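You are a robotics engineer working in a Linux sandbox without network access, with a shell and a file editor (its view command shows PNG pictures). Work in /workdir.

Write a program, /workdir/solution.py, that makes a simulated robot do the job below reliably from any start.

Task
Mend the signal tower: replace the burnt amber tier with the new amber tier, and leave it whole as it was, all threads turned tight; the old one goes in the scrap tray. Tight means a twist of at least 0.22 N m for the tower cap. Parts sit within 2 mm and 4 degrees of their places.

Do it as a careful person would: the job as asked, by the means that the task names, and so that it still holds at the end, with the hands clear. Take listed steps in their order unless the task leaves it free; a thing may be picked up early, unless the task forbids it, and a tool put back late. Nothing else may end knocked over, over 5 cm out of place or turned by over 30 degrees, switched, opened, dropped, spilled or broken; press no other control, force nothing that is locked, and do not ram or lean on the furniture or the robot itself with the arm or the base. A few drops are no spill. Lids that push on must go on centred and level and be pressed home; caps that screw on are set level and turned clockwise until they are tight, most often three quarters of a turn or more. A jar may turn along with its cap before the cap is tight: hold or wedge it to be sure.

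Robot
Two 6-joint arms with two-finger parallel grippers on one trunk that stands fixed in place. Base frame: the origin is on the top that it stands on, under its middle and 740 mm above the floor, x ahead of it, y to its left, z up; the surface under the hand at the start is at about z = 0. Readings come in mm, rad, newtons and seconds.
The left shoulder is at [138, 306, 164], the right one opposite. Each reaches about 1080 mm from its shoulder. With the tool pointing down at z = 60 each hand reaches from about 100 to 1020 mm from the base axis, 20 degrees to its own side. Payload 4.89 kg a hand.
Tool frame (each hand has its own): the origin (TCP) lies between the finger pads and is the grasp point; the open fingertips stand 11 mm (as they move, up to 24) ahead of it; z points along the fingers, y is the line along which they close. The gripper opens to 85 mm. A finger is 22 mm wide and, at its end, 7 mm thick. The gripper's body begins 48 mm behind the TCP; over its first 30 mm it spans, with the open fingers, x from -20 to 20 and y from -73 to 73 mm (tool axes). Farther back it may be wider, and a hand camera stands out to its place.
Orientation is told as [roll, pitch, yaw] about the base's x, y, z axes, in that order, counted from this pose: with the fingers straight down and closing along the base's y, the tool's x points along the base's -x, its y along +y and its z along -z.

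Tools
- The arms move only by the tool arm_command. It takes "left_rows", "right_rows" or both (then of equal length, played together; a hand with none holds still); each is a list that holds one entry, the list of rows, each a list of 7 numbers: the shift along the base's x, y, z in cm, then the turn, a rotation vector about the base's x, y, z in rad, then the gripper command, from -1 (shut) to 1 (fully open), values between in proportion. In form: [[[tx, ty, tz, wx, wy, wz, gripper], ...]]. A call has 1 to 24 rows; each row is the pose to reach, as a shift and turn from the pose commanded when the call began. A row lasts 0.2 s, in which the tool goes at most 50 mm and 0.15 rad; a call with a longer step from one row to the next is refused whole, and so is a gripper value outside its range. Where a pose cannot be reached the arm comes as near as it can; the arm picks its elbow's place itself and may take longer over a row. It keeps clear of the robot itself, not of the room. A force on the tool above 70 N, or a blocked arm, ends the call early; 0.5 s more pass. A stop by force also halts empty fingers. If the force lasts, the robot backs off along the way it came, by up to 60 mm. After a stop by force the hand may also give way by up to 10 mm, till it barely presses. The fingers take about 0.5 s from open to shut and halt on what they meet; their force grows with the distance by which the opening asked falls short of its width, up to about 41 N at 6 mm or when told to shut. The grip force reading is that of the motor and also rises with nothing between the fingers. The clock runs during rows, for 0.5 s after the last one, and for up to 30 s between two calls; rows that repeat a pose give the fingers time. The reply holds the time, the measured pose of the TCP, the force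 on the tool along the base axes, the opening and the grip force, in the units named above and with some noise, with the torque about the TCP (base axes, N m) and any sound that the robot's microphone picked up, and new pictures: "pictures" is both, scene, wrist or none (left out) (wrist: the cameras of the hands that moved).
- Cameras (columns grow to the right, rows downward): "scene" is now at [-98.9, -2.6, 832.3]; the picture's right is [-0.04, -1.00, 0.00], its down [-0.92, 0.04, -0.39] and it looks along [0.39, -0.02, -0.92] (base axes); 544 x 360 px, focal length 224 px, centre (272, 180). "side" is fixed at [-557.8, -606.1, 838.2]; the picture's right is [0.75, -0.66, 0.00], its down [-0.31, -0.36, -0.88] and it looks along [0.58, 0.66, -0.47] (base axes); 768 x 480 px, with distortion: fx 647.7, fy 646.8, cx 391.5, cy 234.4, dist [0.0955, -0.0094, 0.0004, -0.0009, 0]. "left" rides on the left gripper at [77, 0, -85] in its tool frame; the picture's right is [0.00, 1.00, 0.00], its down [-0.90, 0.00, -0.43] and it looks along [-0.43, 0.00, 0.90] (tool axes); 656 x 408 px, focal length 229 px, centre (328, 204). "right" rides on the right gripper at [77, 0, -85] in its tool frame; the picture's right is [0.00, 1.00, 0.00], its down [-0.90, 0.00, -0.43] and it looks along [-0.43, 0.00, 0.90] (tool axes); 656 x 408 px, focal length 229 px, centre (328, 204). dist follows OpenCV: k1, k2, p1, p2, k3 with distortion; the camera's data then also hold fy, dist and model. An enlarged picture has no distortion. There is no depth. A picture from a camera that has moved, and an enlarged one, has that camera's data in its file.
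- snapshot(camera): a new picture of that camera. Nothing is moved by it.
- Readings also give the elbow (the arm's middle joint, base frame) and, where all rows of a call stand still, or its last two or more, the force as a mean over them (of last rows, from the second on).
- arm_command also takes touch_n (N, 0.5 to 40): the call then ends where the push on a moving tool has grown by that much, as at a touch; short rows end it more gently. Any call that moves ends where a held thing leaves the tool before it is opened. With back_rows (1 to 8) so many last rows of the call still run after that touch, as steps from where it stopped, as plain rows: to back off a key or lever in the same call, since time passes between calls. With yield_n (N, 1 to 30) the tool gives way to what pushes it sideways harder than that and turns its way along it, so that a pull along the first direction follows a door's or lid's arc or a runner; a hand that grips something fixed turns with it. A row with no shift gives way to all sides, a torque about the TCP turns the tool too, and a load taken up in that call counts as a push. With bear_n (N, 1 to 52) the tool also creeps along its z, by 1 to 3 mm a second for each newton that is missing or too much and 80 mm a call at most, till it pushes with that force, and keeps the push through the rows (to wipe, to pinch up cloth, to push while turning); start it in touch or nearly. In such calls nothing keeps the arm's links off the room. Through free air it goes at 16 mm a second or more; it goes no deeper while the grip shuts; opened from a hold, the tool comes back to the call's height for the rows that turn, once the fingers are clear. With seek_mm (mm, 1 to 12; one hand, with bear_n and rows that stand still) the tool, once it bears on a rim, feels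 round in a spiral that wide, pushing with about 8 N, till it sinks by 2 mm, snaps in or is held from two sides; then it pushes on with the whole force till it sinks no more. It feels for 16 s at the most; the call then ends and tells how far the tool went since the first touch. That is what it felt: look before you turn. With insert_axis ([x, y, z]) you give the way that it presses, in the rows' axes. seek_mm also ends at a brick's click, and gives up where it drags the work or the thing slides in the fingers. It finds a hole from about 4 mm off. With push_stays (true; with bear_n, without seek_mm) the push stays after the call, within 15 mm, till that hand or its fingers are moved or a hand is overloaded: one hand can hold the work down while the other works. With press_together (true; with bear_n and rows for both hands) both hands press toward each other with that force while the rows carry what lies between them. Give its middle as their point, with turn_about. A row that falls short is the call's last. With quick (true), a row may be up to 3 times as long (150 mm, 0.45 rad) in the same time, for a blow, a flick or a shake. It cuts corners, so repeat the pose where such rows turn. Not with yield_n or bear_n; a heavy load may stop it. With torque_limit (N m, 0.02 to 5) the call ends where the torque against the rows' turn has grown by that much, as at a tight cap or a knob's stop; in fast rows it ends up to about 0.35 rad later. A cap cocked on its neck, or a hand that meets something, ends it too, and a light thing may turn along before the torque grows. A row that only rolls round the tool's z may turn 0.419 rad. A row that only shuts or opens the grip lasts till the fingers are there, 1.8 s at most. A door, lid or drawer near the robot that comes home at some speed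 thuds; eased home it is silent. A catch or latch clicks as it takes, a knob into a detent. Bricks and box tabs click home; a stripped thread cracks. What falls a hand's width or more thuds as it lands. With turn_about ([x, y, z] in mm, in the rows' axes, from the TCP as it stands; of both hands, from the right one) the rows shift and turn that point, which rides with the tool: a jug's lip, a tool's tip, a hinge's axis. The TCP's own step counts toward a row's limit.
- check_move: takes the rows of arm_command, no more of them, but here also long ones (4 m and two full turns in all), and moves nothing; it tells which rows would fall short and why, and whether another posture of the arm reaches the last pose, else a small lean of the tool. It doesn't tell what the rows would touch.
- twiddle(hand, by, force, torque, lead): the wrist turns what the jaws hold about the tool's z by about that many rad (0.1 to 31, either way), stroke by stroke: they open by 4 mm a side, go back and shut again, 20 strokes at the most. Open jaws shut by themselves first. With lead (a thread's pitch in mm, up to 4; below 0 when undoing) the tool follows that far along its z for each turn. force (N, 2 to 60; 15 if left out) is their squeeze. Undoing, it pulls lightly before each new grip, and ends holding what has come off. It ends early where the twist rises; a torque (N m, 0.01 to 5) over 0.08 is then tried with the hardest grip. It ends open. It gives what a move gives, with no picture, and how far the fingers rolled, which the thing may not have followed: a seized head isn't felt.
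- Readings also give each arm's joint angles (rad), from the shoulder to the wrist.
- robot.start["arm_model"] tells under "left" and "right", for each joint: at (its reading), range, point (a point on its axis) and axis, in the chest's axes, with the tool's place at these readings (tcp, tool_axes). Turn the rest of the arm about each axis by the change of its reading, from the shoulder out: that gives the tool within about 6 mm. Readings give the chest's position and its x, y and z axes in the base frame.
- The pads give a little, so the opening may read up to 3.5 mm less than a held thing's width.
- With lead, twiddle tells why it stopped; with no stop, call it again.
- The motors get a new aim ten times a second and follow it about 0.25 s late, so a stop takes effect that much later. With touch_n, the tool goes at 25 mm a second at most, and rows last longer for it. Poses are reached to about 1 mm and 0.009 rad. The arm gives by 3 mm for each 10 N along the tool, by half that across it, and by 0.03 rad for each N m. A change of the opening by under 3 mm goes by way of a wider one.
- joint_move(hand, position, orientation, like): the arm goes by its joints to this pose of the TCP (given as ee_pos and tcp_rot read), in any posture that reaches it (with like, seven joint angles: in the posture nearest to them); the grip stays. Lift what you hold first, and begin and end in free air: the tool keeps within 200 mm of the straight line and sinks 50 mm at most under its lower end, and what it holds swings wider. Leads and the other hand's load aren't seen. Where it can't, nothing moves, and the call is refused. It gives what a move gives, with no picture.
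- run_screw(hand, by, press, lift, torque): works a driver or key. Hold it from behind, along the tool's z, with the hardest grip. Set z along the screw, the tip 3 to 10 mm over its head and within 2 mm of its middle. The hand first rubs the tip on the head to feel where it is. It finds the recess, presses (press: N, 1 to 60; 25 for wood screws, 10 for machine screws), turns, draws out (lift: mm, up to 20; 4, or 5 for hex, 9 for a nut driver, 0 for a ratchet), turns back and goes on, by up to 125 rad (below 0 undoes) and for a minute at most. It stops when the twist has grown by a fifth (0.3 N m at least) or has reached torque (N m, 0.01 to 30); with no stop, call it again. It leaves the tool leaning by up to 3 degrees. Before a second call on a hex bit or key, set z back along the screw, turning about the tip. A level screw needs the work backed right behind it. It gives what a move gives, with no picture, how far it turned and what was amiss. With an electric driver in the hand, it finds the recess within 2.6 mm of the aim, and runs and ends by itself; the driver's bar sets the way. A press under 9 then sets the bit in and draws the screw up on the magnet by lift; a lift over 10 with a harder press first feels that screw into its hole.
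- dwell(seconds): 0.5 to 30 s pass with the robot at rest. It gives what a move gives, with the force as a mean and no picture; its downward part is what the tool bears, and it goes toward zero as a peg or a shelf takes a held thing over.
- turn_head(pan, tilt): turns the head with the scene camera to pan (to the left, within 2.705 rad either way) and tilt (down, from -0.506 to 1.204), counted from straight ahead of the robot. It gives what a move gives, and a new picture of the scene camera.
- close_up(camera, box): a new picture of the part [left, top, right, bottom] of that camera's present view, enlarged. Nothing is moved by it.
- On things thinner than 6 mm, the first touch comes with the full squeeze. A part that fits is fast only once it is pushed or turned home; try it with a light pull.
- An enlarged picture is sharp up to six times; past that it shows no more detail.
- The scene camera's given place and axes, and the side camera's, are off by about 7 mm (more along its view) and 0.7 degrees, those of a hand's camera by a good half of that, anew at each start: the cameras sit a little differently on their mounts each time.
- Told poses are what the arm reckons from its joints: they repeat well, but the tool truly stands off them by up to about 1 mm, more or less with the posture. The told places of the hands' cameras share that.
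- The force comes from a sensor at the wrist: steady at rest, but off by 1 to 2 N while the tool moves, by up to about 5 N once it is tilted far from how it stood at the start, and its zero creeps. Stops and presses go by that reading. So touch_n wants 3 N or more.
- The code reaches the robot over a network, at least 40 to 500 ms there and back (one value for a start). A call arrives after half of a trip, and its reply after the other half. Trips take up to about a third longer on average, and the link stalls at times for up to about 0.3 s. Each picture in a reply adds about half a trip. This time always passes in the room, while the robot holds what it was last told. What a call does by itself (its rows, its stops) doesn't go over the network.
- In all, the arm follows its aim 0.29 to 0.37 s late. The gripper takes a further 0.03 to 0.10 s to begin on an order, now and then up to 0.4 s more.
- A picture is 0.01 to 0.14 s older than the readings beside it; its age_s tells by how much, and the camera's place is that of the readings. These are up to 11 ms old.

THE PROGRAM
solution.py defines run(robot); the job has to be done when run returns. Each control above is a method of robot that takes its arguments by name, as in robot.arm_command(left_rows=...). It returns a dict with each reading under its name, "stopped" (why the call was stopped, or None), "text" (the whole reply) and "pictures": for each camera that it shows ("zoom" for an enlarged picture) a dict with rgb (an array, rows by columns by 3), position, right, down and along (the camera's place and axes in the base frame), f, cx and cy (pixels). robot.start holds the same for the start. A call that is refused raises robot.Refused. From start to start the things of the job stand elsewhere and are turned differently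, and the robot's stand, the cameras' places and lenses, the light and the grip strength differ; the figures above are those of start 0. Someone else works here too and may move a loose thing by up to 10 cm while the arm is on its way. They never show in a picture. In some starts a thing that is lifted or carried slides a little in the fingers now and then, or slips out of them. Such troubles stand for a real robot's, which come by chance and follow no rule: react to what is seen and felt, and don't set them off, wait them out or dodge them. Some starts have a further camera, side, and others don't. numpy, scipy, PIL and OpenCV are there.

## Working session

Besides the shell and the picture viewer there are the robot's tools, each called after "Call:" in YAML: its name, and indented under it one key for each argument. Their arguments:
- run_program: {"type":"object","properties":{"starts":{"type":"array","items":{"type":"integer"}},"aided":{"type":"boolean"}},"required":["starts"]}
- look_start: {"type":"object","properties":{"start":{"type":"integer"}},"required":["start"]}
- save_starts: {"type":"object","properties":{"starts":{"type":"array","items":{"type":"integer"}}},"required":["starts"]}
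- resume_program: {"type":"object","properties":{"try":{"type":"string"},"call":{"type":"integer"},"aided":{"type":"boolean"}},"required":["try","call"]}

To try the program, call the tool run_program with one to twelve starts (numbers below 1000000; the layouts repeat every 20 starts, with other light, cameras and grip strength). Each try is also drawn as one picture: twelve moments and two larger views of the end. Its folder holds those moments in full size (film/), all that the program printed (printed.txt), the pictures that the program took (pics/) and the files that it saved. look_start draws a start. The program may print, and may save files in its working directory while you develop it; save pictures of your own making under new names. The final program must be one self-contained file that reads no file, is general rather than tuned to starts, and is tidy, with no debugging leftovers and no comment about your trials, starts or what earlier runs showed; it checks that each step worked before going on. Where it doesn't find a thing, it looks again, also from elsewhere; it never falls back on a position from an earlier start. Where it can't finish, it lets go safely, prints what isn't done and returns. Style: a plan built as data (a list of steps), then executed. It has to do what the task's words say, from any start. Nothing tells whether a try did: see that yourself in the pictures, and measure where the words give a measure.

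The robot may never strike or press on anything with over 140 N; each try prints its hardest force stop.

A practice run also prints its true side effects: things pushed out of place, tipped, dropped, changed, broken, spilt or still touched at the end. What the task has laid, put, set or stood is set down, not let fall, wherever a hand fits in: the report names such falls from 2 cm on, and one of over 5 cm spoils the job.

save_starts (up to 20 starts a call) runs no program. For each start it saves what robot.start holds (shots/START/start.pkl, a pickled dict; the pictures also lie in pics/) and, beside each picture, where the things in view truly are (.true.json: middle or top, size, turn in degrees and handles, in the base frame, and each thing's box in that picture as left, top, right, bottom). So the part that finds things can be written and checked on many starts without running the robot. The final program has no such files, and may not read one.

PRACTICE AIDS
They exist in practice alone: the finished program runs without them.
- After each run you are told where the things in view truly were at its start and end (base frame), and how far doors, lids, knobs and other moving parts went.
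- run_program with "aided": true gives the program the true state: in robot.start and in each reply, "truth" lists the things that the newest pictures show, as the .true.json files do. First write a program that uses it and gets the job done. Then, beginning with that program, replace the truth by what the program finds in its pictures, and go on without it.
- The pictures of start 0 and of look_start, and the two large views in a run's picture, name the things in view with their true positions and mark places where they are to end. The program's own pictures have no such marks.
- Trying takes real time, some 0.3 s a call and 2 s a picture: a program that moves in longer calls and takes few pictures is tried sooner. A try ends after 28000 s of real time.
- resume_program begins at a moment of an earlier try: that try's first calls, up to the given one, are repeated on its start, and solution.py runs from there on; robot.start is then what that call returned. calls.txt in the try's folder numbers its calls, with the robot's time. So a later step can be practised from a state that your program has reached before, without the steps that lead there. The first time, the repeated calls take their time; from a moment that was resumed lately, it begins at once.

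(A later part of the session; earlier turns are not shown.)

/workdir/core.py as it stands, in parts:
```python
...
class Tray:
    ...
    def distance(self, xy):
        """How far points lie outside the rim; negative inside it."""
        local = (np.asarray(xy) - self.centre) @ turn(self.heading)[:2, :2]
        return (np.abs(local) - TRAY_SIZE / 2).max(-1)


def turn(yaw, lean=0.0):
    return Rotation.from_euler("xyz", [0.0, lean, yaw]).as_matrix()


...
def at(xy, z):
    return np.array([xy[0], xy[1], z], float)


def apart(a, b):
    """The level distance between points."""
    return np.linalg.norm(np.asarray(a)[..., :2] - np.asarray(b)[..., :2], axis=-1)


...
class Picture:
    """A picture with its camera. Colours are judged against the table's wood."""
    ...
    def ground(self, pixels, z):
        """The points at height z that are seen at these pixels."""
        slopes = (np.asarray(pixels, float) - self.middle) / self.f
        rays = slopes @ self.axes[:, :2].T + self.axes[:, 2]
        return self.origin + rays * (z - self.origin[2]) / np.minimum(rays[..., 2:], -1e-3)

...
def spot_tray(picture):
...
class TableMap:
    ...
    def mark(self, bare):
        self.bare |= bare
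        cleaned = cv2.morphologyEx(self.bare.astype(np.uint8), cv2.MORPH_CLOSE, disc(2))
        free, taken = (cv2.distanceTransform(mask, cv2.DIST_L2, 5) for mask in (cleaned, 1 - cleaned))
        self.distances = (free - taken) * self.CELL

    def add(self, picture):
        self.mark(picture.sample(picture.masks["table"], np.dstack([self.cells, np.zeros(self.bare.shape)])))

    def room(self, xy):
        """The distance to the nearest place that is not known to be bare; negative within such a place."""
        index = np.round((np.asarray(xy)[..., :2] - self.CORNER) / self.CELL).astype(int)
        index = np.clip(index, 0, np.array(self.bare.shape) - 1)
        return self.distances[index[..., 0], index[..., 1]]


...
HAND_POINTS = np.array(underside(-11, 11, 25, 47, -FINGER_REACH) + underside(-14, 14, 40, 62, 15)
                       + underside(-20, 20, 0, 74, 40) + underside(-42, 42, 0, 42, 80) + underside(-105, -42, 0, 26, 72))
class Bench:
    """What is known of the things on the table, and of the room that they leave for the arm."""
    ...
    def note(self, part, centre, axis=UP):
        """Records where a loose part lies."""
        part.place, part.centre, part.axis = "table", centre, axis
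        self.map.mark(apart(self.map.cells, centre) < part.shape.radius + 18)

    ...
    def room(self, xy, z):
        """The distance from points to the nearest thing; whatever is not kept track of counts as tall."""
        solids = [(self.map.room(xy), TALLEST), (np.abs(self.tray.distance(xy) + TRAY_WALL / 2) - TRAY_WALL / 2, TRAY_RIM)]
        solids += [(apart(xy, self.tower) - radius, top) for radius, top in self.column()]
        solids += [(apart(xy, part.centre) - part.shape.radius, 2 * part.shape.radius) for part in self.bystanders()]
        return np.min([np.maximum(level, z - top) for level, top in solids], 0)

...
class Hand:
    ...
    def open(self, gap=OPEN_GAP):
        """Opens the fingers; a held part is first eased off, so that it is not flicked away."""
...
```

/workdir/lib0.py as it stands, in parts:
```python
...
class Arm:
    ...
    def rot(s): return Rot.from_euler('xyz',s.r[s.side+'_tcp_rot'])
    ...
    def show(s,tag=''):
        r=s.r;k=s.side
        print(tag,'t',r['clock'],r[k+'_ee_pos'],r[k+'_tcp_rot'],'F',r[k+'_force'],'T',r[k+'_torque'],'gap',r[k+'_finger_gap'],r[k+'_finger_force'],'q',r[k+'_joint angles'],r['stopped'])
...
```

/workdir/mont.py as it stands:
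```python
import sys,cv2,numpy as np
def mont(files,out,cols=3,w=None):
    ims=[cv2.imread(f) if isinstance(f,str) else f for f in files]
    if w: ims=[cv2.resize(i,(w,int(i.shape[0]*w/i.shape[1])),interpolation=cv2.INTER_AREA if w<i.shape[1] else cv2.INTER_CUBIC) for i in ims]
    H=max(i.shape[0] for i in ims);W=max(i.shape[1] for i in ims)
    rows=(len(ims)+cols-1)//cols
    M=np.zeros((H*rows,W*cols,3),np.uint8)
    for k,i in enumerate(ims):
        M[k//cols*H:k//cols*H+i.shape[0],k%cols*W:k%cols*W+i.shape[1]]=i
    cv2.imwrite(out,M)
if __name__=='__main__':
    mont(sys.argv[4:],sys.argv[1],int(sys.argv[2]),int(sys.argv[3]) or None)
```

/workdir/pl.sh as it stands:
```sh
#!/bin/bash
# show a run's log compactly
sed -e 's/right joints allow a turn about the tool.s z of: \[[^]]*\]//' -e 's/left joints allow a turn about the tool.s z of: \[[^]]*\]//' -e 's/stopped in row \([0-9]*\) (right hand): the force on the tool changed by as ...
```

```bash
cd /workdir && cat > pq.sh <<'E'
#!/bin/bash
./pl.sh $1 400 | grep -v -E "free_hand *$|TOUCH|transfer .* drop|lower_on_rod|measure_hold|set_down|twiddle|^ *$" | sed -e 's/  */ /g' -e 's/\[ /[/g' -e 's/right hand out of reach, approached as far as the arm can//' | cut -c1-${2:-170}
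E
chmod +x pq.sh; ./pq.sh 015_start0 | head -50; echo; ./pq.sh 015_start3 | head -32
```

```text
[6 t16] survey -> None ([260., 172.]), Tray(centre=[277.7, -90.6]), heading=(1.5690229278250127)), ([275.0, 150.0, 156.0], 0), [0.1, 0.3, 150.4], dtype=float32))
[14 t30] calibrate -> True ([275.4, 149.8]), [-5.4, 0.3, 3. , 0.5, -5.9, -0.5]), ([275.0, 150.0, 156.0], 0))
[18 t39] find new tier -> None ([205.2, 266.2, 21. ]), ([205.0, 266.0, 21.0], 0))
 #30 arm_command [270. 150.7 197.3] F [-0.1, -0.4, 0.5] gap 69.9 heard: thud
=== DROPPED cap r 5 z 197 lean -0.00 -> ([219.0, 214.0, 8.0], 0) radial 85
 [36 t156] on_tower cap -> None ([219.0, 214.0, 8.0], 0)
 [42 t166] sight cap [218.2 216.8] -> True ([218.9, 213.9, 8.2]), [0., 0., 100.]), 'z 100 yaw -1.05', ([219.0, 214.0, 8.0], 0))
 [42 t166] grasp cap ([218.9 213.9 23. ], -1.046, 0.000) 49.700
 #51 arm_command [275.5 137.5 205.2] F [-0.6, 0.4, 0.4] gap 69.9 heard: thud
=== DROPPED cap r 12 z 204 lean -0.01 -> ([274.0, 68.0, 8.0], 0) radial 82
 [58 t194] on_tower cap -> None ([274.0, 68.0, 8.0], 0)
 [65 t210] sight cap [274.2 68.3] -> True ([274.8, 68.4, 8.3]), [0., 0., 100.]), 'z 100 yaw 1.57', ([274.0, 68.0, 8.0], 0))
 [65 t210] grasp cap ([274.8 68.4 23. ], 1.571, 0.000) 49.700
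 #75 arm_command [249.3 146.4 207.1] F [-0.3, -0.7, 0.9] gap 69.9 heard: thud
=== DROPPED cap r 26 z 207 lean -0.10 -> ([-2.0, 74.0, 8.0], 180) radial 288
 [83 t246] on_tower cap -> None ([-2.0, 74.0, 8.0], 180)
 [89 t256] sight cap [244.4 -171. ] -> False ([249.7, 145.1, 192.1]), [0., 0., 100.]), 'z 100 yaw 0.00', ([-2.0, 74.0, 8.0], 180))
 #96 arm_command [-5.4 75. 173.9] F [0.3, 0.2, 0.8] gap 72.0 : row 10 (row 10: the arm would meet the robot's body; short by 5.0 mm and 0.0 rad)
Trouble with the cap: the arm could not reach its aim.
 [100 t287] on_tower cap -> None ([-2.0, 74.0, 8.0], 180)
 [106 t301] sight cap [235.9 -165. ] -> False ([249.7, 145.1, 192.1]), [0., 0., 100.]), 'z 100 yaw 2.62', ([-2.0, 74.0, 8.0], 180))
 [113 t316] sight cap [242.3 -35.8] -> False ([249.7, 145.1, 192.1]), [0., 0., 100.]), 'z 100 yaw 0.00', ([-2.0, 74.0, 8.0], 180))
 [116 t322] sight cap [-4.3 74.2] -> True ([-3.3, 73.6, 8.2]), [-0., -0., -100.]), 'z 380 yaw 0.00', ([-2.0, 74.0, 8.0], 180))
 [116 t322] fetch cap ([-5.8 82.9 25.8], -1.309, -0.500)
 [117 t324] grasp cap ([-5.8 82.9 25.8], -1.309, -0.500)
Trouble with the cap: the arm could not reach its aim.
 [137 t368] sight cap [238. -166.4] -> False ([-3.1, 74.3, 12.9]), [-0., -0., -100.]), 'z 100 yaw -0.26', ([-3.0, 73.0, 8.0], 180))
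 #144 arm_command [-6.2 74.5 177.5] F [0.9, 0.1, 0.9] gap 72.5 : row 9 (row 9: the arm would meet the robot's body; short by 4.0 mm and 0.0 rad)
Trouble with the cap: the arm could not reach its aim.
 [151 t403] sight cap [259. -160.] -> False ([-3.1, 74.3, 12.9]), [-0., -0., -100.]), 'z 100 yaw -0.00', ([-3.0, 73.0, 8.0], 180))
 #157 arm_command [-5.7 74.9 174.1] F [-1.0, -1.1, 0.7] gap 72.5 : row 10 (row 10: the arm would meet the robot's body; short by 6.0 mm and 0.0 rad)
Trouble with the cap: the arm could not reach its aim.
 [166 t441] sight cap [249.8 -162.5] -> False ([-3.1, 74.3, 12.9]), [-0., -0., -100.]), 'z 100 yaw 2.88', ([-3.0, 73.0, 8.0], 180))
 #170 arm_command [12.6 71.6 228.9] F [0.8, 0.3, 0.3] gap 72.5 : row 8 (row 8: the arm would meet the robot's body; short by 23.0 mm and 0.052 rad)
Trouble with the cap: the arm could not reach its aim.
 [177 t463] sight cap [244.8 -159.1] -> False ([-3.1, 74.3, 12.9]), [-0., -0., -100.]), 'z 100 yaw -1.05', ([-3.0, 73.0, 8.0], 180))
 #184 arm_command [-6.1 75.1 176.1] F [0.0, 0.1, 0.6] gap 72.5 : row 10 (row 10: the arm would meet the robot's body; short by 7.0 mm and 0.0 rad)
Trouble with the cap: the arm could not reach its aim.
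 [195 t511] sight cap [244.6 -34.2] -> False ([-3.1, 74.3, 12.9]), [-0., -0., -100.]), 'z 100 yaw -0.00', ([-3.0, 73.0, 8.0], 180))
 [199 t517] sight cap [308.6 -36.9] -> False ([-3.1, 74.3, 12.9]), [-0., -0., -100.]), 'z 100 yaw 0.00', ([-3.0, 73.0, 8.0], 180))
 [207 t531] sight cap [202.5 301. ] -> False ([-3.1, 74.3, 12.9]), [-0., -0., -100.]), 'z 100 yaw 1.57', ([-3.0, 73.0, 8.0], 180))
 [214 t546] sight cap [331.9 -131. ] -> False ([-3.1, 74.3, 12.9]), [-0., -0., -100.]), 'z 100 yaw 1.31', ([-3.0, 73.0, 8.0], 180))
 #217 arm_command [420.6 281.6 379.5] F [0.1, 0.1, 0.0] gap 72.5 : row 5 (row 5: joint 3 at its end (1 is at the shoulder); short by 17.0 mm and 0.0 rad)
Trouble with the cap: the arm could not reach its aim.
 [226 t570] sight cap [249. -35.4] -> False ([-3.1, 74.3, 12.9]), [-0., -0., -100.]), 'z 100 yaw 3.14', ([-3.0, 73.0, 8.0], 180))
 [230 t576] sight cap [227.9 -162.3] -> False ([-3.1, 74.3, 12.9]), [-0., -0., -100.]), 'z 100 yaw 2.36', ([-3.0, 73.0, 8.0], 180))
 [238 t594] sight cap [202.5 301. ] -> False ([-3.1, 74.3, 12.9]), [-0., -0., -100.]), 'z 100 yaw -1.57', ([-3.0, 73.0, 8.0], 180))
 [245 t610] sight cap [331.4 -140.5] -> False ([-3.1, 74.3, 12.9]), [-0., -0., -100.]), 'z 100 yaw -1.83', ([-3.0, 73.0, 8.0], 180))
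 #248 arm_command [421.4 281.8 379.7] F [-0.5, -0.4, -0.1] gap 72.5 : row 5 (row 5: joint 3 at its end (1 is at the shoulder); short by 15.0 mm and 0.0 rad)
Trouble with the cap: the arm could not reach its aim.

[6 t17] survey -> None ([244., 40.]), Tray(centre=[225.6, -197.6]), heading=(1.5688025512448087)), ([225.0, 50.0, 156.0], 0), [0.1, 0.3, 135.8], dtype=float32))
[14 t32] calibrate -> True ([224.7, 49.8]), [0.3, 1.5, -0.6, -1.9, -1. , -0.9]), ([225.0, 50.0, 156.0], 0))
[18 t42] find new tier -> None ([301.8, 137.5, 21. ]), ([299.0, 138.0, 21.0], 0))
 #31 arm_command [226.1 51.7 203.9] F [-0.1, -0.9, 0.0] gap 70.4 heard: thud
=== DROPPED cap r 2 z 204 lean 0.06 -> ([206.0, 237.0, 8.0], 0) radial 188
 [38 t164] on_tower cap -> None ([206.0, 237.0, 8.0], 0)
 [44 t173] sight cap [206.4 236.3] -> True ([205.8, 236.9, 8. ]), [0., 0., 100.]), 'z 100 yaw 0.00', ([206.0, 237.0, 8.0], 0))
 [44 t173] grasp cap ([205.8 236.9 23. ], 0.000, 0.000) 49.700
 #53 arm_command [220.4 48.9 203.4] F [0.2, -0.6, 0.4] gap 70.0 heard: thud
 #54 arm_command [220.4 48.9 203.4] F [0.4, -0.7, 0.2] gap 72.1 heard: thud, thud
=== DROPPED cap r 5 z 203 lean -0.03 -> ([-2449.0, -22.0, -715.0], 90) radial 2675
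 [60 t199] on_tower cap -> None ([-3516.0, -435.0, -715.0], 90)
 [69 t220] sight cap [259.3 -269.1] -> False ([220.7, 48.6, 188.1]), [0., 0., 100.]), 'z 100 yaw 0.26', ([-3652.0, -497.0, -715.0], 90))
 [77 t240] sight cap [334.7 138. ] -> False ([220.7, 48.6, 188.1]), [0., 0., 100.]), 'z 100 yaw 0.00', ([-3652.0, -497.0, -715.0], 90))
 [84 t254] sight cap [280.3 -251.2] -> False ([220.7, 48.6, 188.1]), [0., 0., 100.]), 'z 100 yaw 1.04', ([-3652.0, -497.0, -715.0], 90))
Trouble with the cap: the cap is nowhere to be seen.
 [95 t276] on_tower cap -> None ([-3652.0, -497.0, -715.0], 90)
 [106 t296] sight cap [185.5 -146. ] -> True ([197. , -137.2, 28.8]), [2., 79., 61.]), 'z 100 yaw 1.57', ([-3652.0, -497.0, -715.0], 90))
 [106 t296] fetch cap ([197. -137.2 36.8], 1.543, 0.000)
 [107 t299] grasp cap ([197. -137.2 36.8], 1.543, 0.000)
Trouble with the cap: the fingers met something over the cap.
 [114 t314] sight cap [197. -137.2] -> False ([197. , -137.2, 28.8]), [2., 79., 61.]), 'z 100 yaw 0.00', ([-3652.0, -497.0, -715.0], 90))
 [124 t340] sight cap [184.8 -149.4] -> False ([197. , -137.2, 28.8]), [2., 79., 61.]), 'z 100 yaw -1.57', ([-3652.0, -497.0, -715.0], 90))
 [128 t347] sight cap [267.1 -143.4] -> False ([197. , -137.2, 28.8]), [2., 79., 61.]), 'z 100 yaw -1.31', ([-3652.0, -497.0, -715.0], 90))
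 [132 t355] sight cap [274.3 -261.8] -> False ([197. , -137.2, 28.8]), [2., 79., 61.]), 'z 100 yaw -2.36', ([-3652.0, -497.0, -715.0], 90))
 [141 t380] sight cap [334.7 138.1] -> False ([197. , -137.2, 28.8]), [2., 79., 61.]), 'z 100 yaw 0.00', ([-3652.0, -497.0, -715.0], 90))
 [154 t406] sight cap [170.1 -235. ] -> False ([197. , -137.2, 28.8]), [2., 79., 61.]), 'z 100 yaw -1.57', ([-3652.0, -497.0, -715.0], 90))
Trouble with the cap: the cap is nowhere to be seen.
 [164 t429] sight cap [266.9 -142.6] -> False ([197. , -137.2, 28.8]), [2., 79., 61.]), 'z 100 yaw 1.83', ([-3652.0, -497.0, -715.0], 90))
 #168 arm_command [177.8 -257.6 163.6] F [-0.4, -0.5, 0.3] gap 72.1 : row 2 (row 2: the arm would meet the robot's body; short by 5.0 mm and 0.0 rad)
Trouble with the cap: the arm could not reach its aim.
 [179 t465] sight cap [268. -142.1] -> False ([197. , -137.2, 28.8]), [2., 79., 61.]), 'z 100 yaw -0.26', ([-3652.0, -497.0, -715.0], 90))
```

```bash
cd /workdir && ./pq.sh 015_start14 | head -16; echo; ./pq.sh 015_start16 | head -90
```

```text
[7 t18] survey -> None ([308., -56.]), Tray(centre=[334.9, -299.6]), heading=(1.571671889962252)), ([325.0, -50.0, 156.0], 0), [0.1, 0.3, 145.9], dtype=float32))
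[15 t34] calibrate -> True ([324.5, -50. ]), [2.4, -5.9, -3.1, 0.2, 0.1, -0.5]), ([325.0, -50.0, 156.0], 0))
[18 t42] find new tier -> None ([206.9, -5.4, 21. ]), ([209.0, -6.0, 21.0], 0))
 #31 arm_command [310.7 -34. 194.1] F [0.0, 0.5, 0.4] gap 70.3 heard: thud
=== DROPPED cap r 21 z 194 lean 0.10 -> ([264.0, 15.0, 8.0], 180) radial 89
 [38 t162] on_tower cap -> None ([264.0, 15.0, 8.0], 180)
 [44 t171] sight cap [263.6 14.6] -> True ([263.8, 15.3, 9.5]), [-0., -0., -100.]), 'z 100 yaw -0.26', ([264.0, 15.0, 8.0], 180))
 [44 t171] fetch cap ([263.8 15.3 24. ], -0.262, 0.000)
 [45 t175] grasp cap ([263.8 15.3 24. ], -0.262, 0.000)
 [61 t210] sight cap [280.2 200.3] -> True ([279.3, 200.7, 9.5]), [-0., -0., -100.]), 'z 100 yaw 0.00', ([280.0, 201.0, 8.0], 180))
 [61 t210] turn_over cap
 [62 t214] grasp cap ([284.2 209.3 24.5], 1.047, 0.960) 49.700
 #65 arm_command [283.8 208. 216.8] F [-1.0, -1.4, -1.2] gap 80.4 : row 8 (row 8: joint 3 at its end (1 is at the shoulder); short by 2.0 mm and 0.122 rad)
Trouble with the cap: the arm could not reach its aim.
 [71 t230] sight cap [279.3 200.7] -> True ([278.8, 200.8, 7.5]), [-0., -0., -100.]), 'z 100 yaw 0.79', ([280.0, 201.0, 8.0], 180))
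 [71 t230] turn_over cap

[6 t16] survey -> None ([316., 56.]), Tray(centre=[327.7, -194. ]), heading=(1.5699280031214762)), ([325.0, 50.0, 156.0], 0), [0.1, 0.3, 132.9], dtype=float32))
[14 t29] calibrate -> True ([324.4, 49.7]), [0.9, 2.1, -0.6, -0.9, -6.3, -2.5]), ([325.0, 50.0, 156.0], 0))
[18 t38] find new tier -> None ([260.9, 138.3, 21. ]), ([261.0, 139.0, 21.0], 0))
 #31 arm_command [335.9 40.5 194.2] F [0.1, -0.3, 0.0] gap 70.1 heard: thud
=== DROPPED cap r 15 z 194 lean -0.09 -> ([556.0, -48.0, 8.0], 0) radial 251
 [38 t155] on_tower cap -> None ([556.0, -48.0, 8.0], 0)
 [45 t166] sight cap [553.6 -47.2] -> True ([555.9, -48.4, 8.2]), [0., 0., 100.]), 'z 100 yaw 0.79', ([556.0, -48.0, 8.0], 0))
 [45 t166] grasp cap ([555.9 -48.4 23. ], 0.785, 0.000) 49.700
 #55 arm_command [325.3 50.7 201.6] F [0.3, -0.4, -0.5] gap 70.7 heard: thud
=== DROPPED cap r 1 z 202 lean -0.04 -> ([355.0, 184.0, 8.0], 0) radial 138
 [62 t192] on_tower cap -> None ([355.0, 184.0, 8.0], 0)
 [68 t200] sight cap [352.8 184.1] -> True ([353.9, 183.8, 8.1]), [0., 0., 100.]), 'z 100 yaw 0.00', ([355.0, 184.0, 8.0], 0))
 [68 t200] grasp cap ([353.9 183.8 23. ], 0.000, 0.000) 49.700
=== DROPPED cap r 37 z 201 lean -0.00 -> ([334.0, 92.0, 25.0], 61) radial 43
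 [84 t228] on_tower cap -> None ([334.0, 92.0, 25.0], 61)
 [92 t238] sight cap [335.7 99. ] -> True ([333.4, 91.9, 24.6]), [28., 83., 48.]), 'z 185 yaw -0.23', ([334.0, 92.0, 25.0], 61))
 [92 t238] fetch cap ([334. 93.8 32.3], -1.893, -0.250)
 [93 t240] grasp cap ([334. 93.8 32.3], -1.893, -0.250)
Trouble with the cap: the fingers met something over the cap.
 [105 t273] sight cap [333.4 91.9] -> True ([333. , 89.8, 24.6]), [-29., -77., -57.]), 'z 185 yaw 2.93', ([334.0, 92.0, 25.0], 61))
 [105 t273] fetch cap ([334.3 93.3 31.6], -1.929, -0.500)
 [106 t275] grasp cap ([334.3 93.3 31.6], -1.929, -0.500)
 [130 t330] sight cap [540. -300.2] -> True ([539. , -305.2, 8.2]), [0., 0., 100.]), 'z 100 yaw 0.00', ([539.0, -305.0, 8.0], 0))
 [130 t330] grasp cap ([539. -305.2 23. ], 0.000, 0.000) 49.700
 #139 arm_command [321.2 87.8 214.8] F [0.2, -0.5, 0.7] gap 70.7 heard: thud
=== DROPPED cap r 39 z 214 lean -0.05 -> ([327.0, 129.0, 8.0], 180) radial 79
 [146 t356] on_tower cap -> None ([327.0, 129.0, 8.0], 180)
 [152 t364] sight cap [325.7 128. ] -> True ([326.1, 128.6, 9.3]), [-0., -0., -100.]), 'z 185 yaw -0.02', ([327.0, 129.0, 8.0], 180))
 [152 t364] fetch cap ([326.1 128.6 23.8], -1.047, 0.000)
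 [153 t367] grasp cap ([326.1 128.6 23.8], -1.047, 0.000)
 [171 t405] sight cap [540. -300.2] -> True ([541. , -299.8, 9.5]), [-0., -0., -100.]), 'z 100 yaw 0.00', ([327.0, 129.0, 8.0], 180))
 [171 t405] turn_over cap
 [172 t409] grasp cap ([543.6 -309.4 24.5], -1.309, 0.960) 49.700
 [190 t446] sight cap [541.2 -299.8] -> True ([538. , -299.1, 24.5]), [-29., 96., 0.]), 'z 100 yaw 0.00', ([539.0, -301.0, 25.0], 87))
 [190 t446] turn_over cap
 [191 t449] grasp cap ([533. -282.3 26.9], 1.863, 0.960) 49.700
 [209 t487] sight cap [538.4 -299.4] -> True ([538.3, -299.4, 9.6]), [-0., -0., -100.]), 'z 100 yaw 0.00', ([538.0, -299.0, 8.0], 180))
 [209 t487] turn_over cap
 [210 t491] grasp cap ([540.8 -309. 24.5], -1.309, 0.960) 49.700
 [228 t527] sight cap [538.8 -298.9] -> True ([538.6, -301.2, 24.7]), [20., -98., 0.]), 'z 100 yaw 0.00', ([539.0, -301.0, 25.0], 90))
 [228 t527] turn_over cap
 [229 t530] grasp cap ([542.2 -318.3 26.8], -1.365, 0.960) 49.700
 [247 t567] sight cap [539.4 -300.8] -> True ([540. , -300.9, 8. ]), [0., 0., 100.]), 'z 100 yaw -0.00', ([540.0, -301.0, 8.0], 0))
 [247 t567] grasp cap ([540. -300.9 23. ], 0.000, 0.000) 49.700
 #256 arm_command [326.4 46.3 209.1] F [0.6, 0.0, -0.7] gap 70.1 heard: thud
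=== DROPPED cap r 4 z 209 lean -0.07 -> ([382.0, -31.0, 8.0], 180) radial 99
 [263 t593] on_tower cap -> None ([382.0, -31.0, 8.0], 180)
 [269 t603] sight cap [381.7 -31.5] -> True ([381.8, -31.4, 9.7]), [-0., -0., -100.]), 'z 100 yaw 1.83', ([382.0, -31.0, 8.0], 180))
 [269 t603] fetch cap ([381.8 -31.4 24.2], 1.831, 0.000)
 [270 t606] grasp cap ([381.8 -31.4 24.2], 1.831, 0.000)
 [287 t643] sight cap [539.9 -300.1] -> True ([540.8, -300.5, 9.8]), [-0., -0., -100.]), 'z 100 yaw -0.00', ([541.0, -300.0, 8.0], 180))
 [287 t643] turn_over cap
 [288 t647] grasp cap ([543.3 -310.1 24.5], -1.309, 0.960) 49.700
 [308 t686] sight cap [540.7 -300.3] -> True ([539.1, -303.9, 24.4]), [23., -97., 0.]), 'z 100 yaw 0.00', ([539.0, -303.0, 25.0], 90))
 [308 t686] turn_over cap
 [309 t689] grasp cap ([543.2 -320.9 26.9], -1.335, 0.960) 49.700
 [327 t726] sight cap [539.6 -303.9] -> True ([539.7, -303.4, 8.1]), [0., 0., 100.]), 'z 100 yaw 0.00', ([540.0, -304.0, 8.0], 0))
 [327 t726] grasp cap ([539.7 -303.4 23. ], 0.000, 0.000) 49.700
 #336 arm_command [311.9 81.9 209.9] F [0.3, 0.0, 0.1] gap 70.7 heard: thud
=== DROPPED cap r 34 z 210 lean -0.06 -> ([340.0, 169.0, 8.0], 0) radial 120
 [343 t751] on_tower cap -> None ([340.0, 169.0, 8.0], 0)
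 [349 t759] sight cap [338.7 167.4] -> True ([338.5, 167.6, 6.9]), [0., 0., 100.]), 'z 100 yaw 0.52', ([340.0, 169.0, 8.0], 0))
 [349 t759] grasp cap ([338.5 167.6 23. ], 0.522, 0.000) 49.700
=== DROPPED cap r 30 z 189 lean -0.09 -> ([256.0, 63.0, 8.0], 180) radial 70
[362 t780] transfer cap screw_on
 [365 t783] on_tower cap -> None ([256.0, 63.0, 8.0], 180)
 [371 t793] sight cap [255.2 63. ] -> True ([255.1, 63. , 8.2]), [-0., -0., -100.]), 'z 185 yaw 1.38', ([256.0, 63.0, 8.0], 180))
 [371 t793] fetch cap ([246.8 58.2 25.8], 0.524, -0.500)
 [372 t796] grasp cap ([246.8 58.2 25.8], 0.524, -0.500)
 [395 t846] sight cap [540.4 -299.8] -> True ([541. , -300.6, 9.7]), [-0., -0., -100.]), 'z 100 yaw 0.00', ([541.0, -301.0, 8.0], 180))
 [395 t846] turn_over cap
 [396 t850] grasp cap ([543.6 -310.2 24.5], -1.309, 0.960) 49.700
 [414 t887] sight cap [541.6 -300.6] -> True ([543. , -302.4, 24.5]), [19., -98., 0.]), 'z 100 yaw 0.00', ([543.0, -302.0, 25.0], 90))
 [414 t887] turn_over cap
 [415 t890] grasp cap ([546.4 -319.6 26.9], -1.377, 0.960) 49.700
 [433 t927] sight cap [542.9 -302.6] -> True ([543.1, -302.2, 8.1]), [0., 0., 100.]), 'z 100 yaw -0.00', ([543.0, -302.0, 8.0], 0))
 [433 t927] grasp cap ([543.1 -302.2 23. ], 0.000, 0.000) 49.700
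 [453 t1054] prove_twist cap -> 0.570 
 [458 t1061] on_tower cap -> Match([324.2 49.7 155.9] ax [-0. 0. 100.] ov 0.97 sup 0.86) ([325.0, 50.0, 156.0], 0)
The cap bears a twist of 0.57 N m.
The tower is mended and the burnt tier is in the scrap tray.
end 458 1061.2
```

```bash
cd /workdir && ./pl.sh 015_start0 220 | grep -A8 "^ *\[116 t322\] fetch"; ./pl.sh 015_start16 220 | grep -A4 "^ *\[92 t238\] fetch"; cat > exp.py <<'E'
def run(robot):
    A=Arm(robot,'right')
    def chk(path):
        rows=[list((np.array(p,float)-A.p)/10)+list((Rot.from_euler('xyz',[0,l,y])*A.rot.inv()).as_rotvec())+[1] for p,y,l in path]
        try:
            r=robot.check_move(right_rows=[rows])
            print(path,'->',{k:v for k,v in r.items() if k not in('pictures','truth')})
        except robot.Refused as e: print(path,'refused',e)
    A.show()
    chk([((284,209,218),1.047,0),((284,209,218),1.047,.96),((284,209,25),1.047,.96)])
    chk([((284,209,218),1.047,0),((284,209,25),1.047,0)])
    chk([((-4,74,218),0,0),((-4,74,100),0,0)])
    chk([((-4,74,218),0,0),((-4,74,218),0,0.5),((-4,74,25),0,0.5)])
    chk([((400,0,218),2,0),((400,0,218),4,0),((400,0,218),6,0)])
E
cat lib0.py exp.py > solution.py; grep -n "" runs/015_start0/calls.txt | sed -n 18,24p
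```

```text
  [116 t322] fetch cap ([-5.8 82.9 25.8], -1.309, -0.500)
    [117 t324] grasp cap ([-5.8 82.9 25.8], -1.309, -0.500)
      #124 arm_command [-6.1 83.6 42.2] F [-0.2, -1.0, -0.1] gap 48.3 TOUCH row 6
Trouble with the cap: the arm could not reach its aim.
  [125 t346] free_hand 
      #126 arm_command [-5.  82.2 45.7] F [-1.0, -0.2, 0.2] gap 48.3 TOUCH row 6
  [137 t368] sight cap [ 238.  -166.4] -> False ([-3.1, 74.3, 12.9]), [  -0.,   -0., -100.]), 'z 100 yaw -0.26', ([-3.0, 73.0, 8.0], 180))
      #144 arm_command [ -6.2  74.5 177.5] F [0.9, 0.1, 0.9] gap 72.5 right hand out of reach, approached as far as the arm can: row 9 (row 9: the arm would meet the robot's body; short by 4.0 mm and 0.0 rad)
Trouble with the cap: the arm could not reach its aim.
  [92 t238] fetch cap ([334.   93.8  32.3], -1.893, -0.250)
    [93 t240] grasp cap ([334.   93.8  32.3], -1.893, -0.250)
      #99 arm_command [334.6  93.7  56.5] F [0.0, -0.2, 0.4] gap 80.0 TOUCH row 12
Trouble with the cap: the fingers met something over the cap.
  [99 t256] free_hand 
18:18 39.1 s snapshot
19:19 40.7 s arm_command
20:20 42.5 s arm_command
21:21 46.4 s arm_command
22:22 117.7 s twiddle
23:23 136.4 s twiddle
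24:24 138.1 s arm_command
```

Call:
resume_program:
  try: "015_start0"
  call: 10

```text
start 0: the program ran to its end; ended at 21 s after 5 calls; force stops 0; side effects: none; picture: runs/016_start0/film.png
truly, at the start (base frame, mm): green tier middle [275.0, 150.0, 55.0], turned -90.0 degrees; new amber tier middle [205.0, 266.0, 21.0], turned -96.0 degrees; red tier middle [275.0, 150.0, 127.0], turned -90.0 degrees; tower cap middle [275.0, 150.0, 156.0], turned -90.0 degrees; burnt amber tier middle [275.0, 150.0, 91.0], turned -90.0 degrees; scrap tray top [280.0, -100.0, 4.0], turned -90.0 degrees; parts bin middle [600.0, 740.0, 63.0], turned -92.0 degrees; leaflet middle [451.0, 282.0, 133.0], turned -98.0 degrees; scrap tray middle [280.0, -100.0, 18.0], turned -90.0 degrees
truly, at the end (base frame, mm): green tier middle [275.0, 150.0, 55.0], turned -90.0 degrees; new amber tier middle [205.0, 266.0, 21.0], turned -96.0 degrees; red tier middle [275.0, 150.0, 127.0], turned -90.0 degrees; tower cap middle [275.0, 150.0, 156.0], turned -90.0 degrees; burnt amber tier middle [275.0, 150.0, 91.0], turned -90.0 degrees; scrap tray top [280.0, -100.0, 4.0], turned -90.0 degrees; leaflet middle [451.0, 282.0, 133.0], turned -98.0 degrees; scrap tray middle [280.0, -100.0, 18.0], turned -90.0 degrees
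 t 20.8 [274.7, 156.6, 205.1] [-0.005, -0.002, -1.0] F [0.2, -0.3, -0.1] T [0.06, 0.02, 0.02] gap 85.3 0.1 q [0.995, 0.309, 0.0, 1.578, 1.88, 1.571, 1.993] None
[((284, 209, 218), 1.047, 0), ((284, 209, 218), 1.047, 0.96), ((284, 209, 25), 1.047, 0.96)] -> {'stopped': None, 'text': 'right hand would fall short: row 2, 3 (row 2: joint 3 at its end (1 is at the shoulder); short by 2.0 mm and 0.14 rad; another posture of the arm reaches the last pose)', 'right hand would fall short': 'row 2, 3 (row 2: joint 3 at its end (1 is at the shoulder); short by 2.0 mm and 0.14 rad; another posture of the arm reaches the last pose)'}
[((284, 209, 218), 1.047, 0), ((284, 209, 25), 1.047, 0)] -> {'stopped': None, 'text': 'every row is in reach', 'every row is in reach': ''}
[((-4, 74, 218), 0, 0), ((-4, 74, 100), 0, 0)] -> {'stopped': None, 'text': "right hand would fall short: row 2 (row 2: the arm would meet the robot's body; short by 117.0 mm and 0.0 rad; no clear posture reaches the last pose from here; it does with the tool turned by [-0.524, 0.0, 0.0] rad about the base axes)", 'right hand would fall short': "row 2 (row 2: the arm would meet the robot's body; short by 117.0 mm and 0.0 rad; no clear posture reaches the last pose from here; it does with the tool turned by [-0.524, 0.0, 0.0] rad about the base axes)"}
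[((-4, 74, 218), 0, 0), ((-4, 74, 218), 0, 0.5), ((-4, 74, 25), 0, 0.5)] -> {'stopped': None, 'text': "right hand would fall short: row 3 (row 3: the arm would meet the robot's body; short by 151.0 mm and 0.0 rad; no clear posture reaches the last pose from here)", 'right hand would fall short': "row 3 (row 3: the arm would meet the robot's body; short by 151.0 mm and 0.0 rad; no clear posture reaches the last pose from here)"}
[((400, 0, 218), 2, 0), ((400, 0, 218), 4, 0), ((400, 0, 218), 6, 0)] -> {'stopped': None, 'text': 'every row is in reach', 'every row is in reach': ''}
```

```bash
cd /workdir && cat > dbg.py <<'E'
import json,glob,numpy as np,cv2
from core import *
def load(f,**kw):
    d=json.load(open(f[:-4]+'.json'));d['rgb']=cv2.imread(f)[...,::-1].copy()
    return Picture(d,**kw)
def bench(run,upto,tower,tray,new=None):
    b=Bench(np.array([60,-420.]),np.array([60,420.]))
    for f in sorted(glob.glob(f'runs/{run}/pics/*.png')):
        n=f.split('/')[-1]
        if int(n[:3])<=upto and (n.endswith('right.png') or (n.endswith('scene.png') and int(n[:3])>0)): b.map.add(load(f))
    b.tower=np.array(tower,float);b.tray=Tray(np.array(tray,float),np.pi/2)
    b.map.mark((b.tray.distance(b.map.cells) < 25) | (apart(b.map.cells, b.tower) < 70))
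    if new is not None: b.note(b.parts['new tier'],at(new,21))
    return b
E
cat runs/015_start16/pics/008_right.json 2>/dev/null | head -5; ls runs/015_start16/pics/*.png | head -30 | xargs -n1 basename | tr '\n' ' '
python3 - <<'E'
from dbg import *
b=bench('015_start16',110,(324.4,49.7),(327.7,-194),(261,139))
c=b.parts['cap'];b.subject=c;b.note(c,np.array([333.4,91.9,24.6]))
for pose in (((334,93.8,32.3),-1.893,-.25),((334.3,95.3,31.6),-1.893,-.5),((333.4,91.9,32.6),-1.893,0)):
    p=np.array(pose[0])+HAND_POINTS@turn(*pose[1:]).T
    r=b.room(p[:,:2],p[:,2]);i=r.argmin();print(pose,r.min(),HAND_POINTS[i],p[i],b.map.room(p[:,:2]).min())
im=np.clip(128+b.map.distances*2,0,255).astype(np.uint8)[::-1,::-1]
im[~b.map.bare[::-1,::-1]]//=2
cv2.imwrite('v/b.png',cv2.resize(im,None,fx=3,fy=3,interpolation=cv2.INTER_NEAREST))
E
```

```text
{"position": [239.2, 55.9, 463.5], "right": [0.0008, 1.0, 0.0011], "down": [0.9032, -0.0012, 0.4294], "along": [0.4294, 0.0007, -0.9032], "f": 229.4, "cx": 328.0, "cy": 204.0, "age_s": 0.05}000_left.png 000_right.png 000_scene.png 000_side.png 006_scene.png 008_right.png 010_zoom.png 013_zoom.png 015_zoom.png 018_zoom.png 023_right.png 045_right.png 048_zoom.png 052_right.png 056_zoom.png 073_right.png 076_zoom.png 079_right.png 083_zoom.png 098_right.png 101_zoom.png 104_right.png 108_zoom.png 110_zoom.png 125_zoom.png 154_zoom.png 168_right.png 171_zoom.png 174_right.png 177_zoom.png ((334, 93.8, 32.3), -1.893, -0.25) -3.1012254706528353 [-14. -62.  15.] [280.66104937 129.81958858  43.3700309 ] 48.937996
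((334.3, 95.3, 31.6), -1.893, -0.5) -3.3982886013636247 [-14. -62.  15.] [281.65823619 133.40799426  38.05178089] 47.9535
((333.4, 91.9, 32.6), -1.893, 0) -21.169750342757045 [42.   8.4 80. ] [328.06811607  49.40139986 112.6       ] 55.0
```

View /workdir/v/b.png

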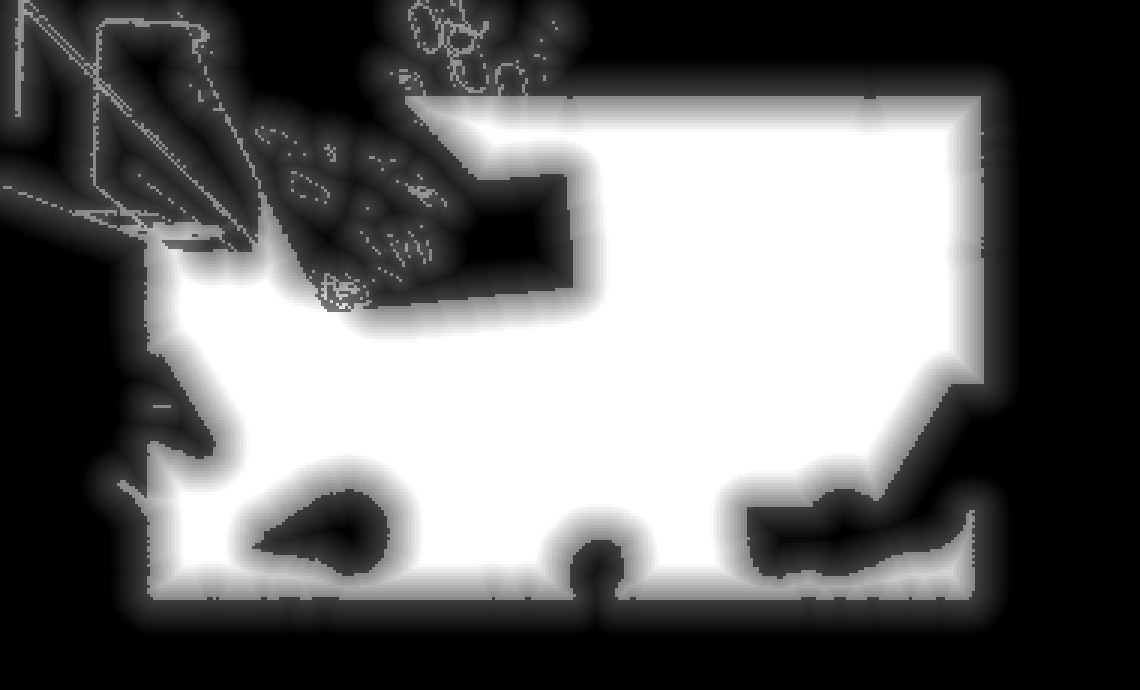

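```bash
cd /workdir && python3 - <<'E'
from dbg import *
from mont import mont
import re
ims=[]
for run in sorted(glob.glob('runs/01[1245]_start*')):
    fs=sorted(glob.glob(run+'/pics/*_right.png'))
    if len(fs)<2: continue
    p=load(fs[1]);t=spot_tray(p)
    if t is None: print(run,'no tray');continue
    light=p.smooth.mean(2)/p.wood[2]
    pix=np.moveaxis(np.indices(light.shape)[::-1],0,-1)
    ins=t.distance(p.ground(pix,35)[...,:2])<-2
    T=t.centre+[-5,250]
    capm=apart(p.ground(pix,164),T)<12
    print(run[5:],'tray',np.round(np.percentile(light[ins],[0.5,5,50,95]),2),'cap',np.round(np.percentile(light[capm],[50,90]),2),'wood %.0f'%p.wood[2])
E
```

```text
011_start0 tray [0.35 0.43 0.61 0.76] cap [0.34 0.36] wood 151
011_start13 tray [0.37 0.42 0.59 0.72] cap [0.35 0.36] wood 145
011_start15 tray [0.36 0.41 0.58 0.71] cap [0.37 0.39] wood 132
011_start18 tray [0.36 0.41 0.61 0.74] cap [0.36 0.37] wood 158
011_start2 tray [0.36 0.41 0.59 0.73] cap [0.35 0.36] wood 135
011_start3 tray [0.36 0.42 0.6  0.74] cap [0.37 0.39] wood 136
011_start5 tray [0.35 0.4  0.58 0.72] cap [0.35 0.36] wood 150
011_start6 tray [0.36 0.42 0.59 0.72] cap [0.36 0.37] wood 155
011_start7 tray [0.35 0.4  0.57 0.71] cap [0.33 0.34] wood 111
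011_start8 tray [0.39 0.43 0.6  0.73] cap [0.36 0.37] wood 172
012_start10 tray [0.38 0.42 0.59 0.73] cap [0.37 0.39] wood 146
012_start11 tray [0.34 0.4  0.58 0.71] cap [0.32 0.33] wood 117
012_start12 tray [0.37 0.43 0.6  0.72] cap [0.34 0.35] wood 150
012_start14 tray [0.37 0.42 0.6  0.73] cap [0.34 0.35] wood 146
012_start16 tray [0.36 0.41 0.6  0.72] cap [0.34 0.35] wood 133
012_start17 tray [0.37 0.42 0.6  0.71] cap [0.34 0.36] wood 129
012_start19 tray [0.36 0.42 0.6  0.73] cap [0.35 0.36] wood 142
012_start9 tray [0.36 0.42 0.6  0.72] cap [0.37 0.38] wood 139
014_start4 tray [0.38 0.42 0.59 0.73] cap [0.34 0.35] wood 108
014_start9 tray [0.35 0.42 0.6  0.72] cap [0.37 0.38] wood 139
015_start0 tray [0.35 0.43 0.61 0.76] cap [0.34 0.36] wood 150
015_start14 tray [0.37 0.42 0.6  0.73] cap [0.34 0.35] wood 146
015_start16 tray [0.37 0.42 0.59 0.72] cap [0.34 0.35] wood 133
015_start3 tray [0.39 0.43 0.6  0.74] cap [0.38 0.39] wood 136
```

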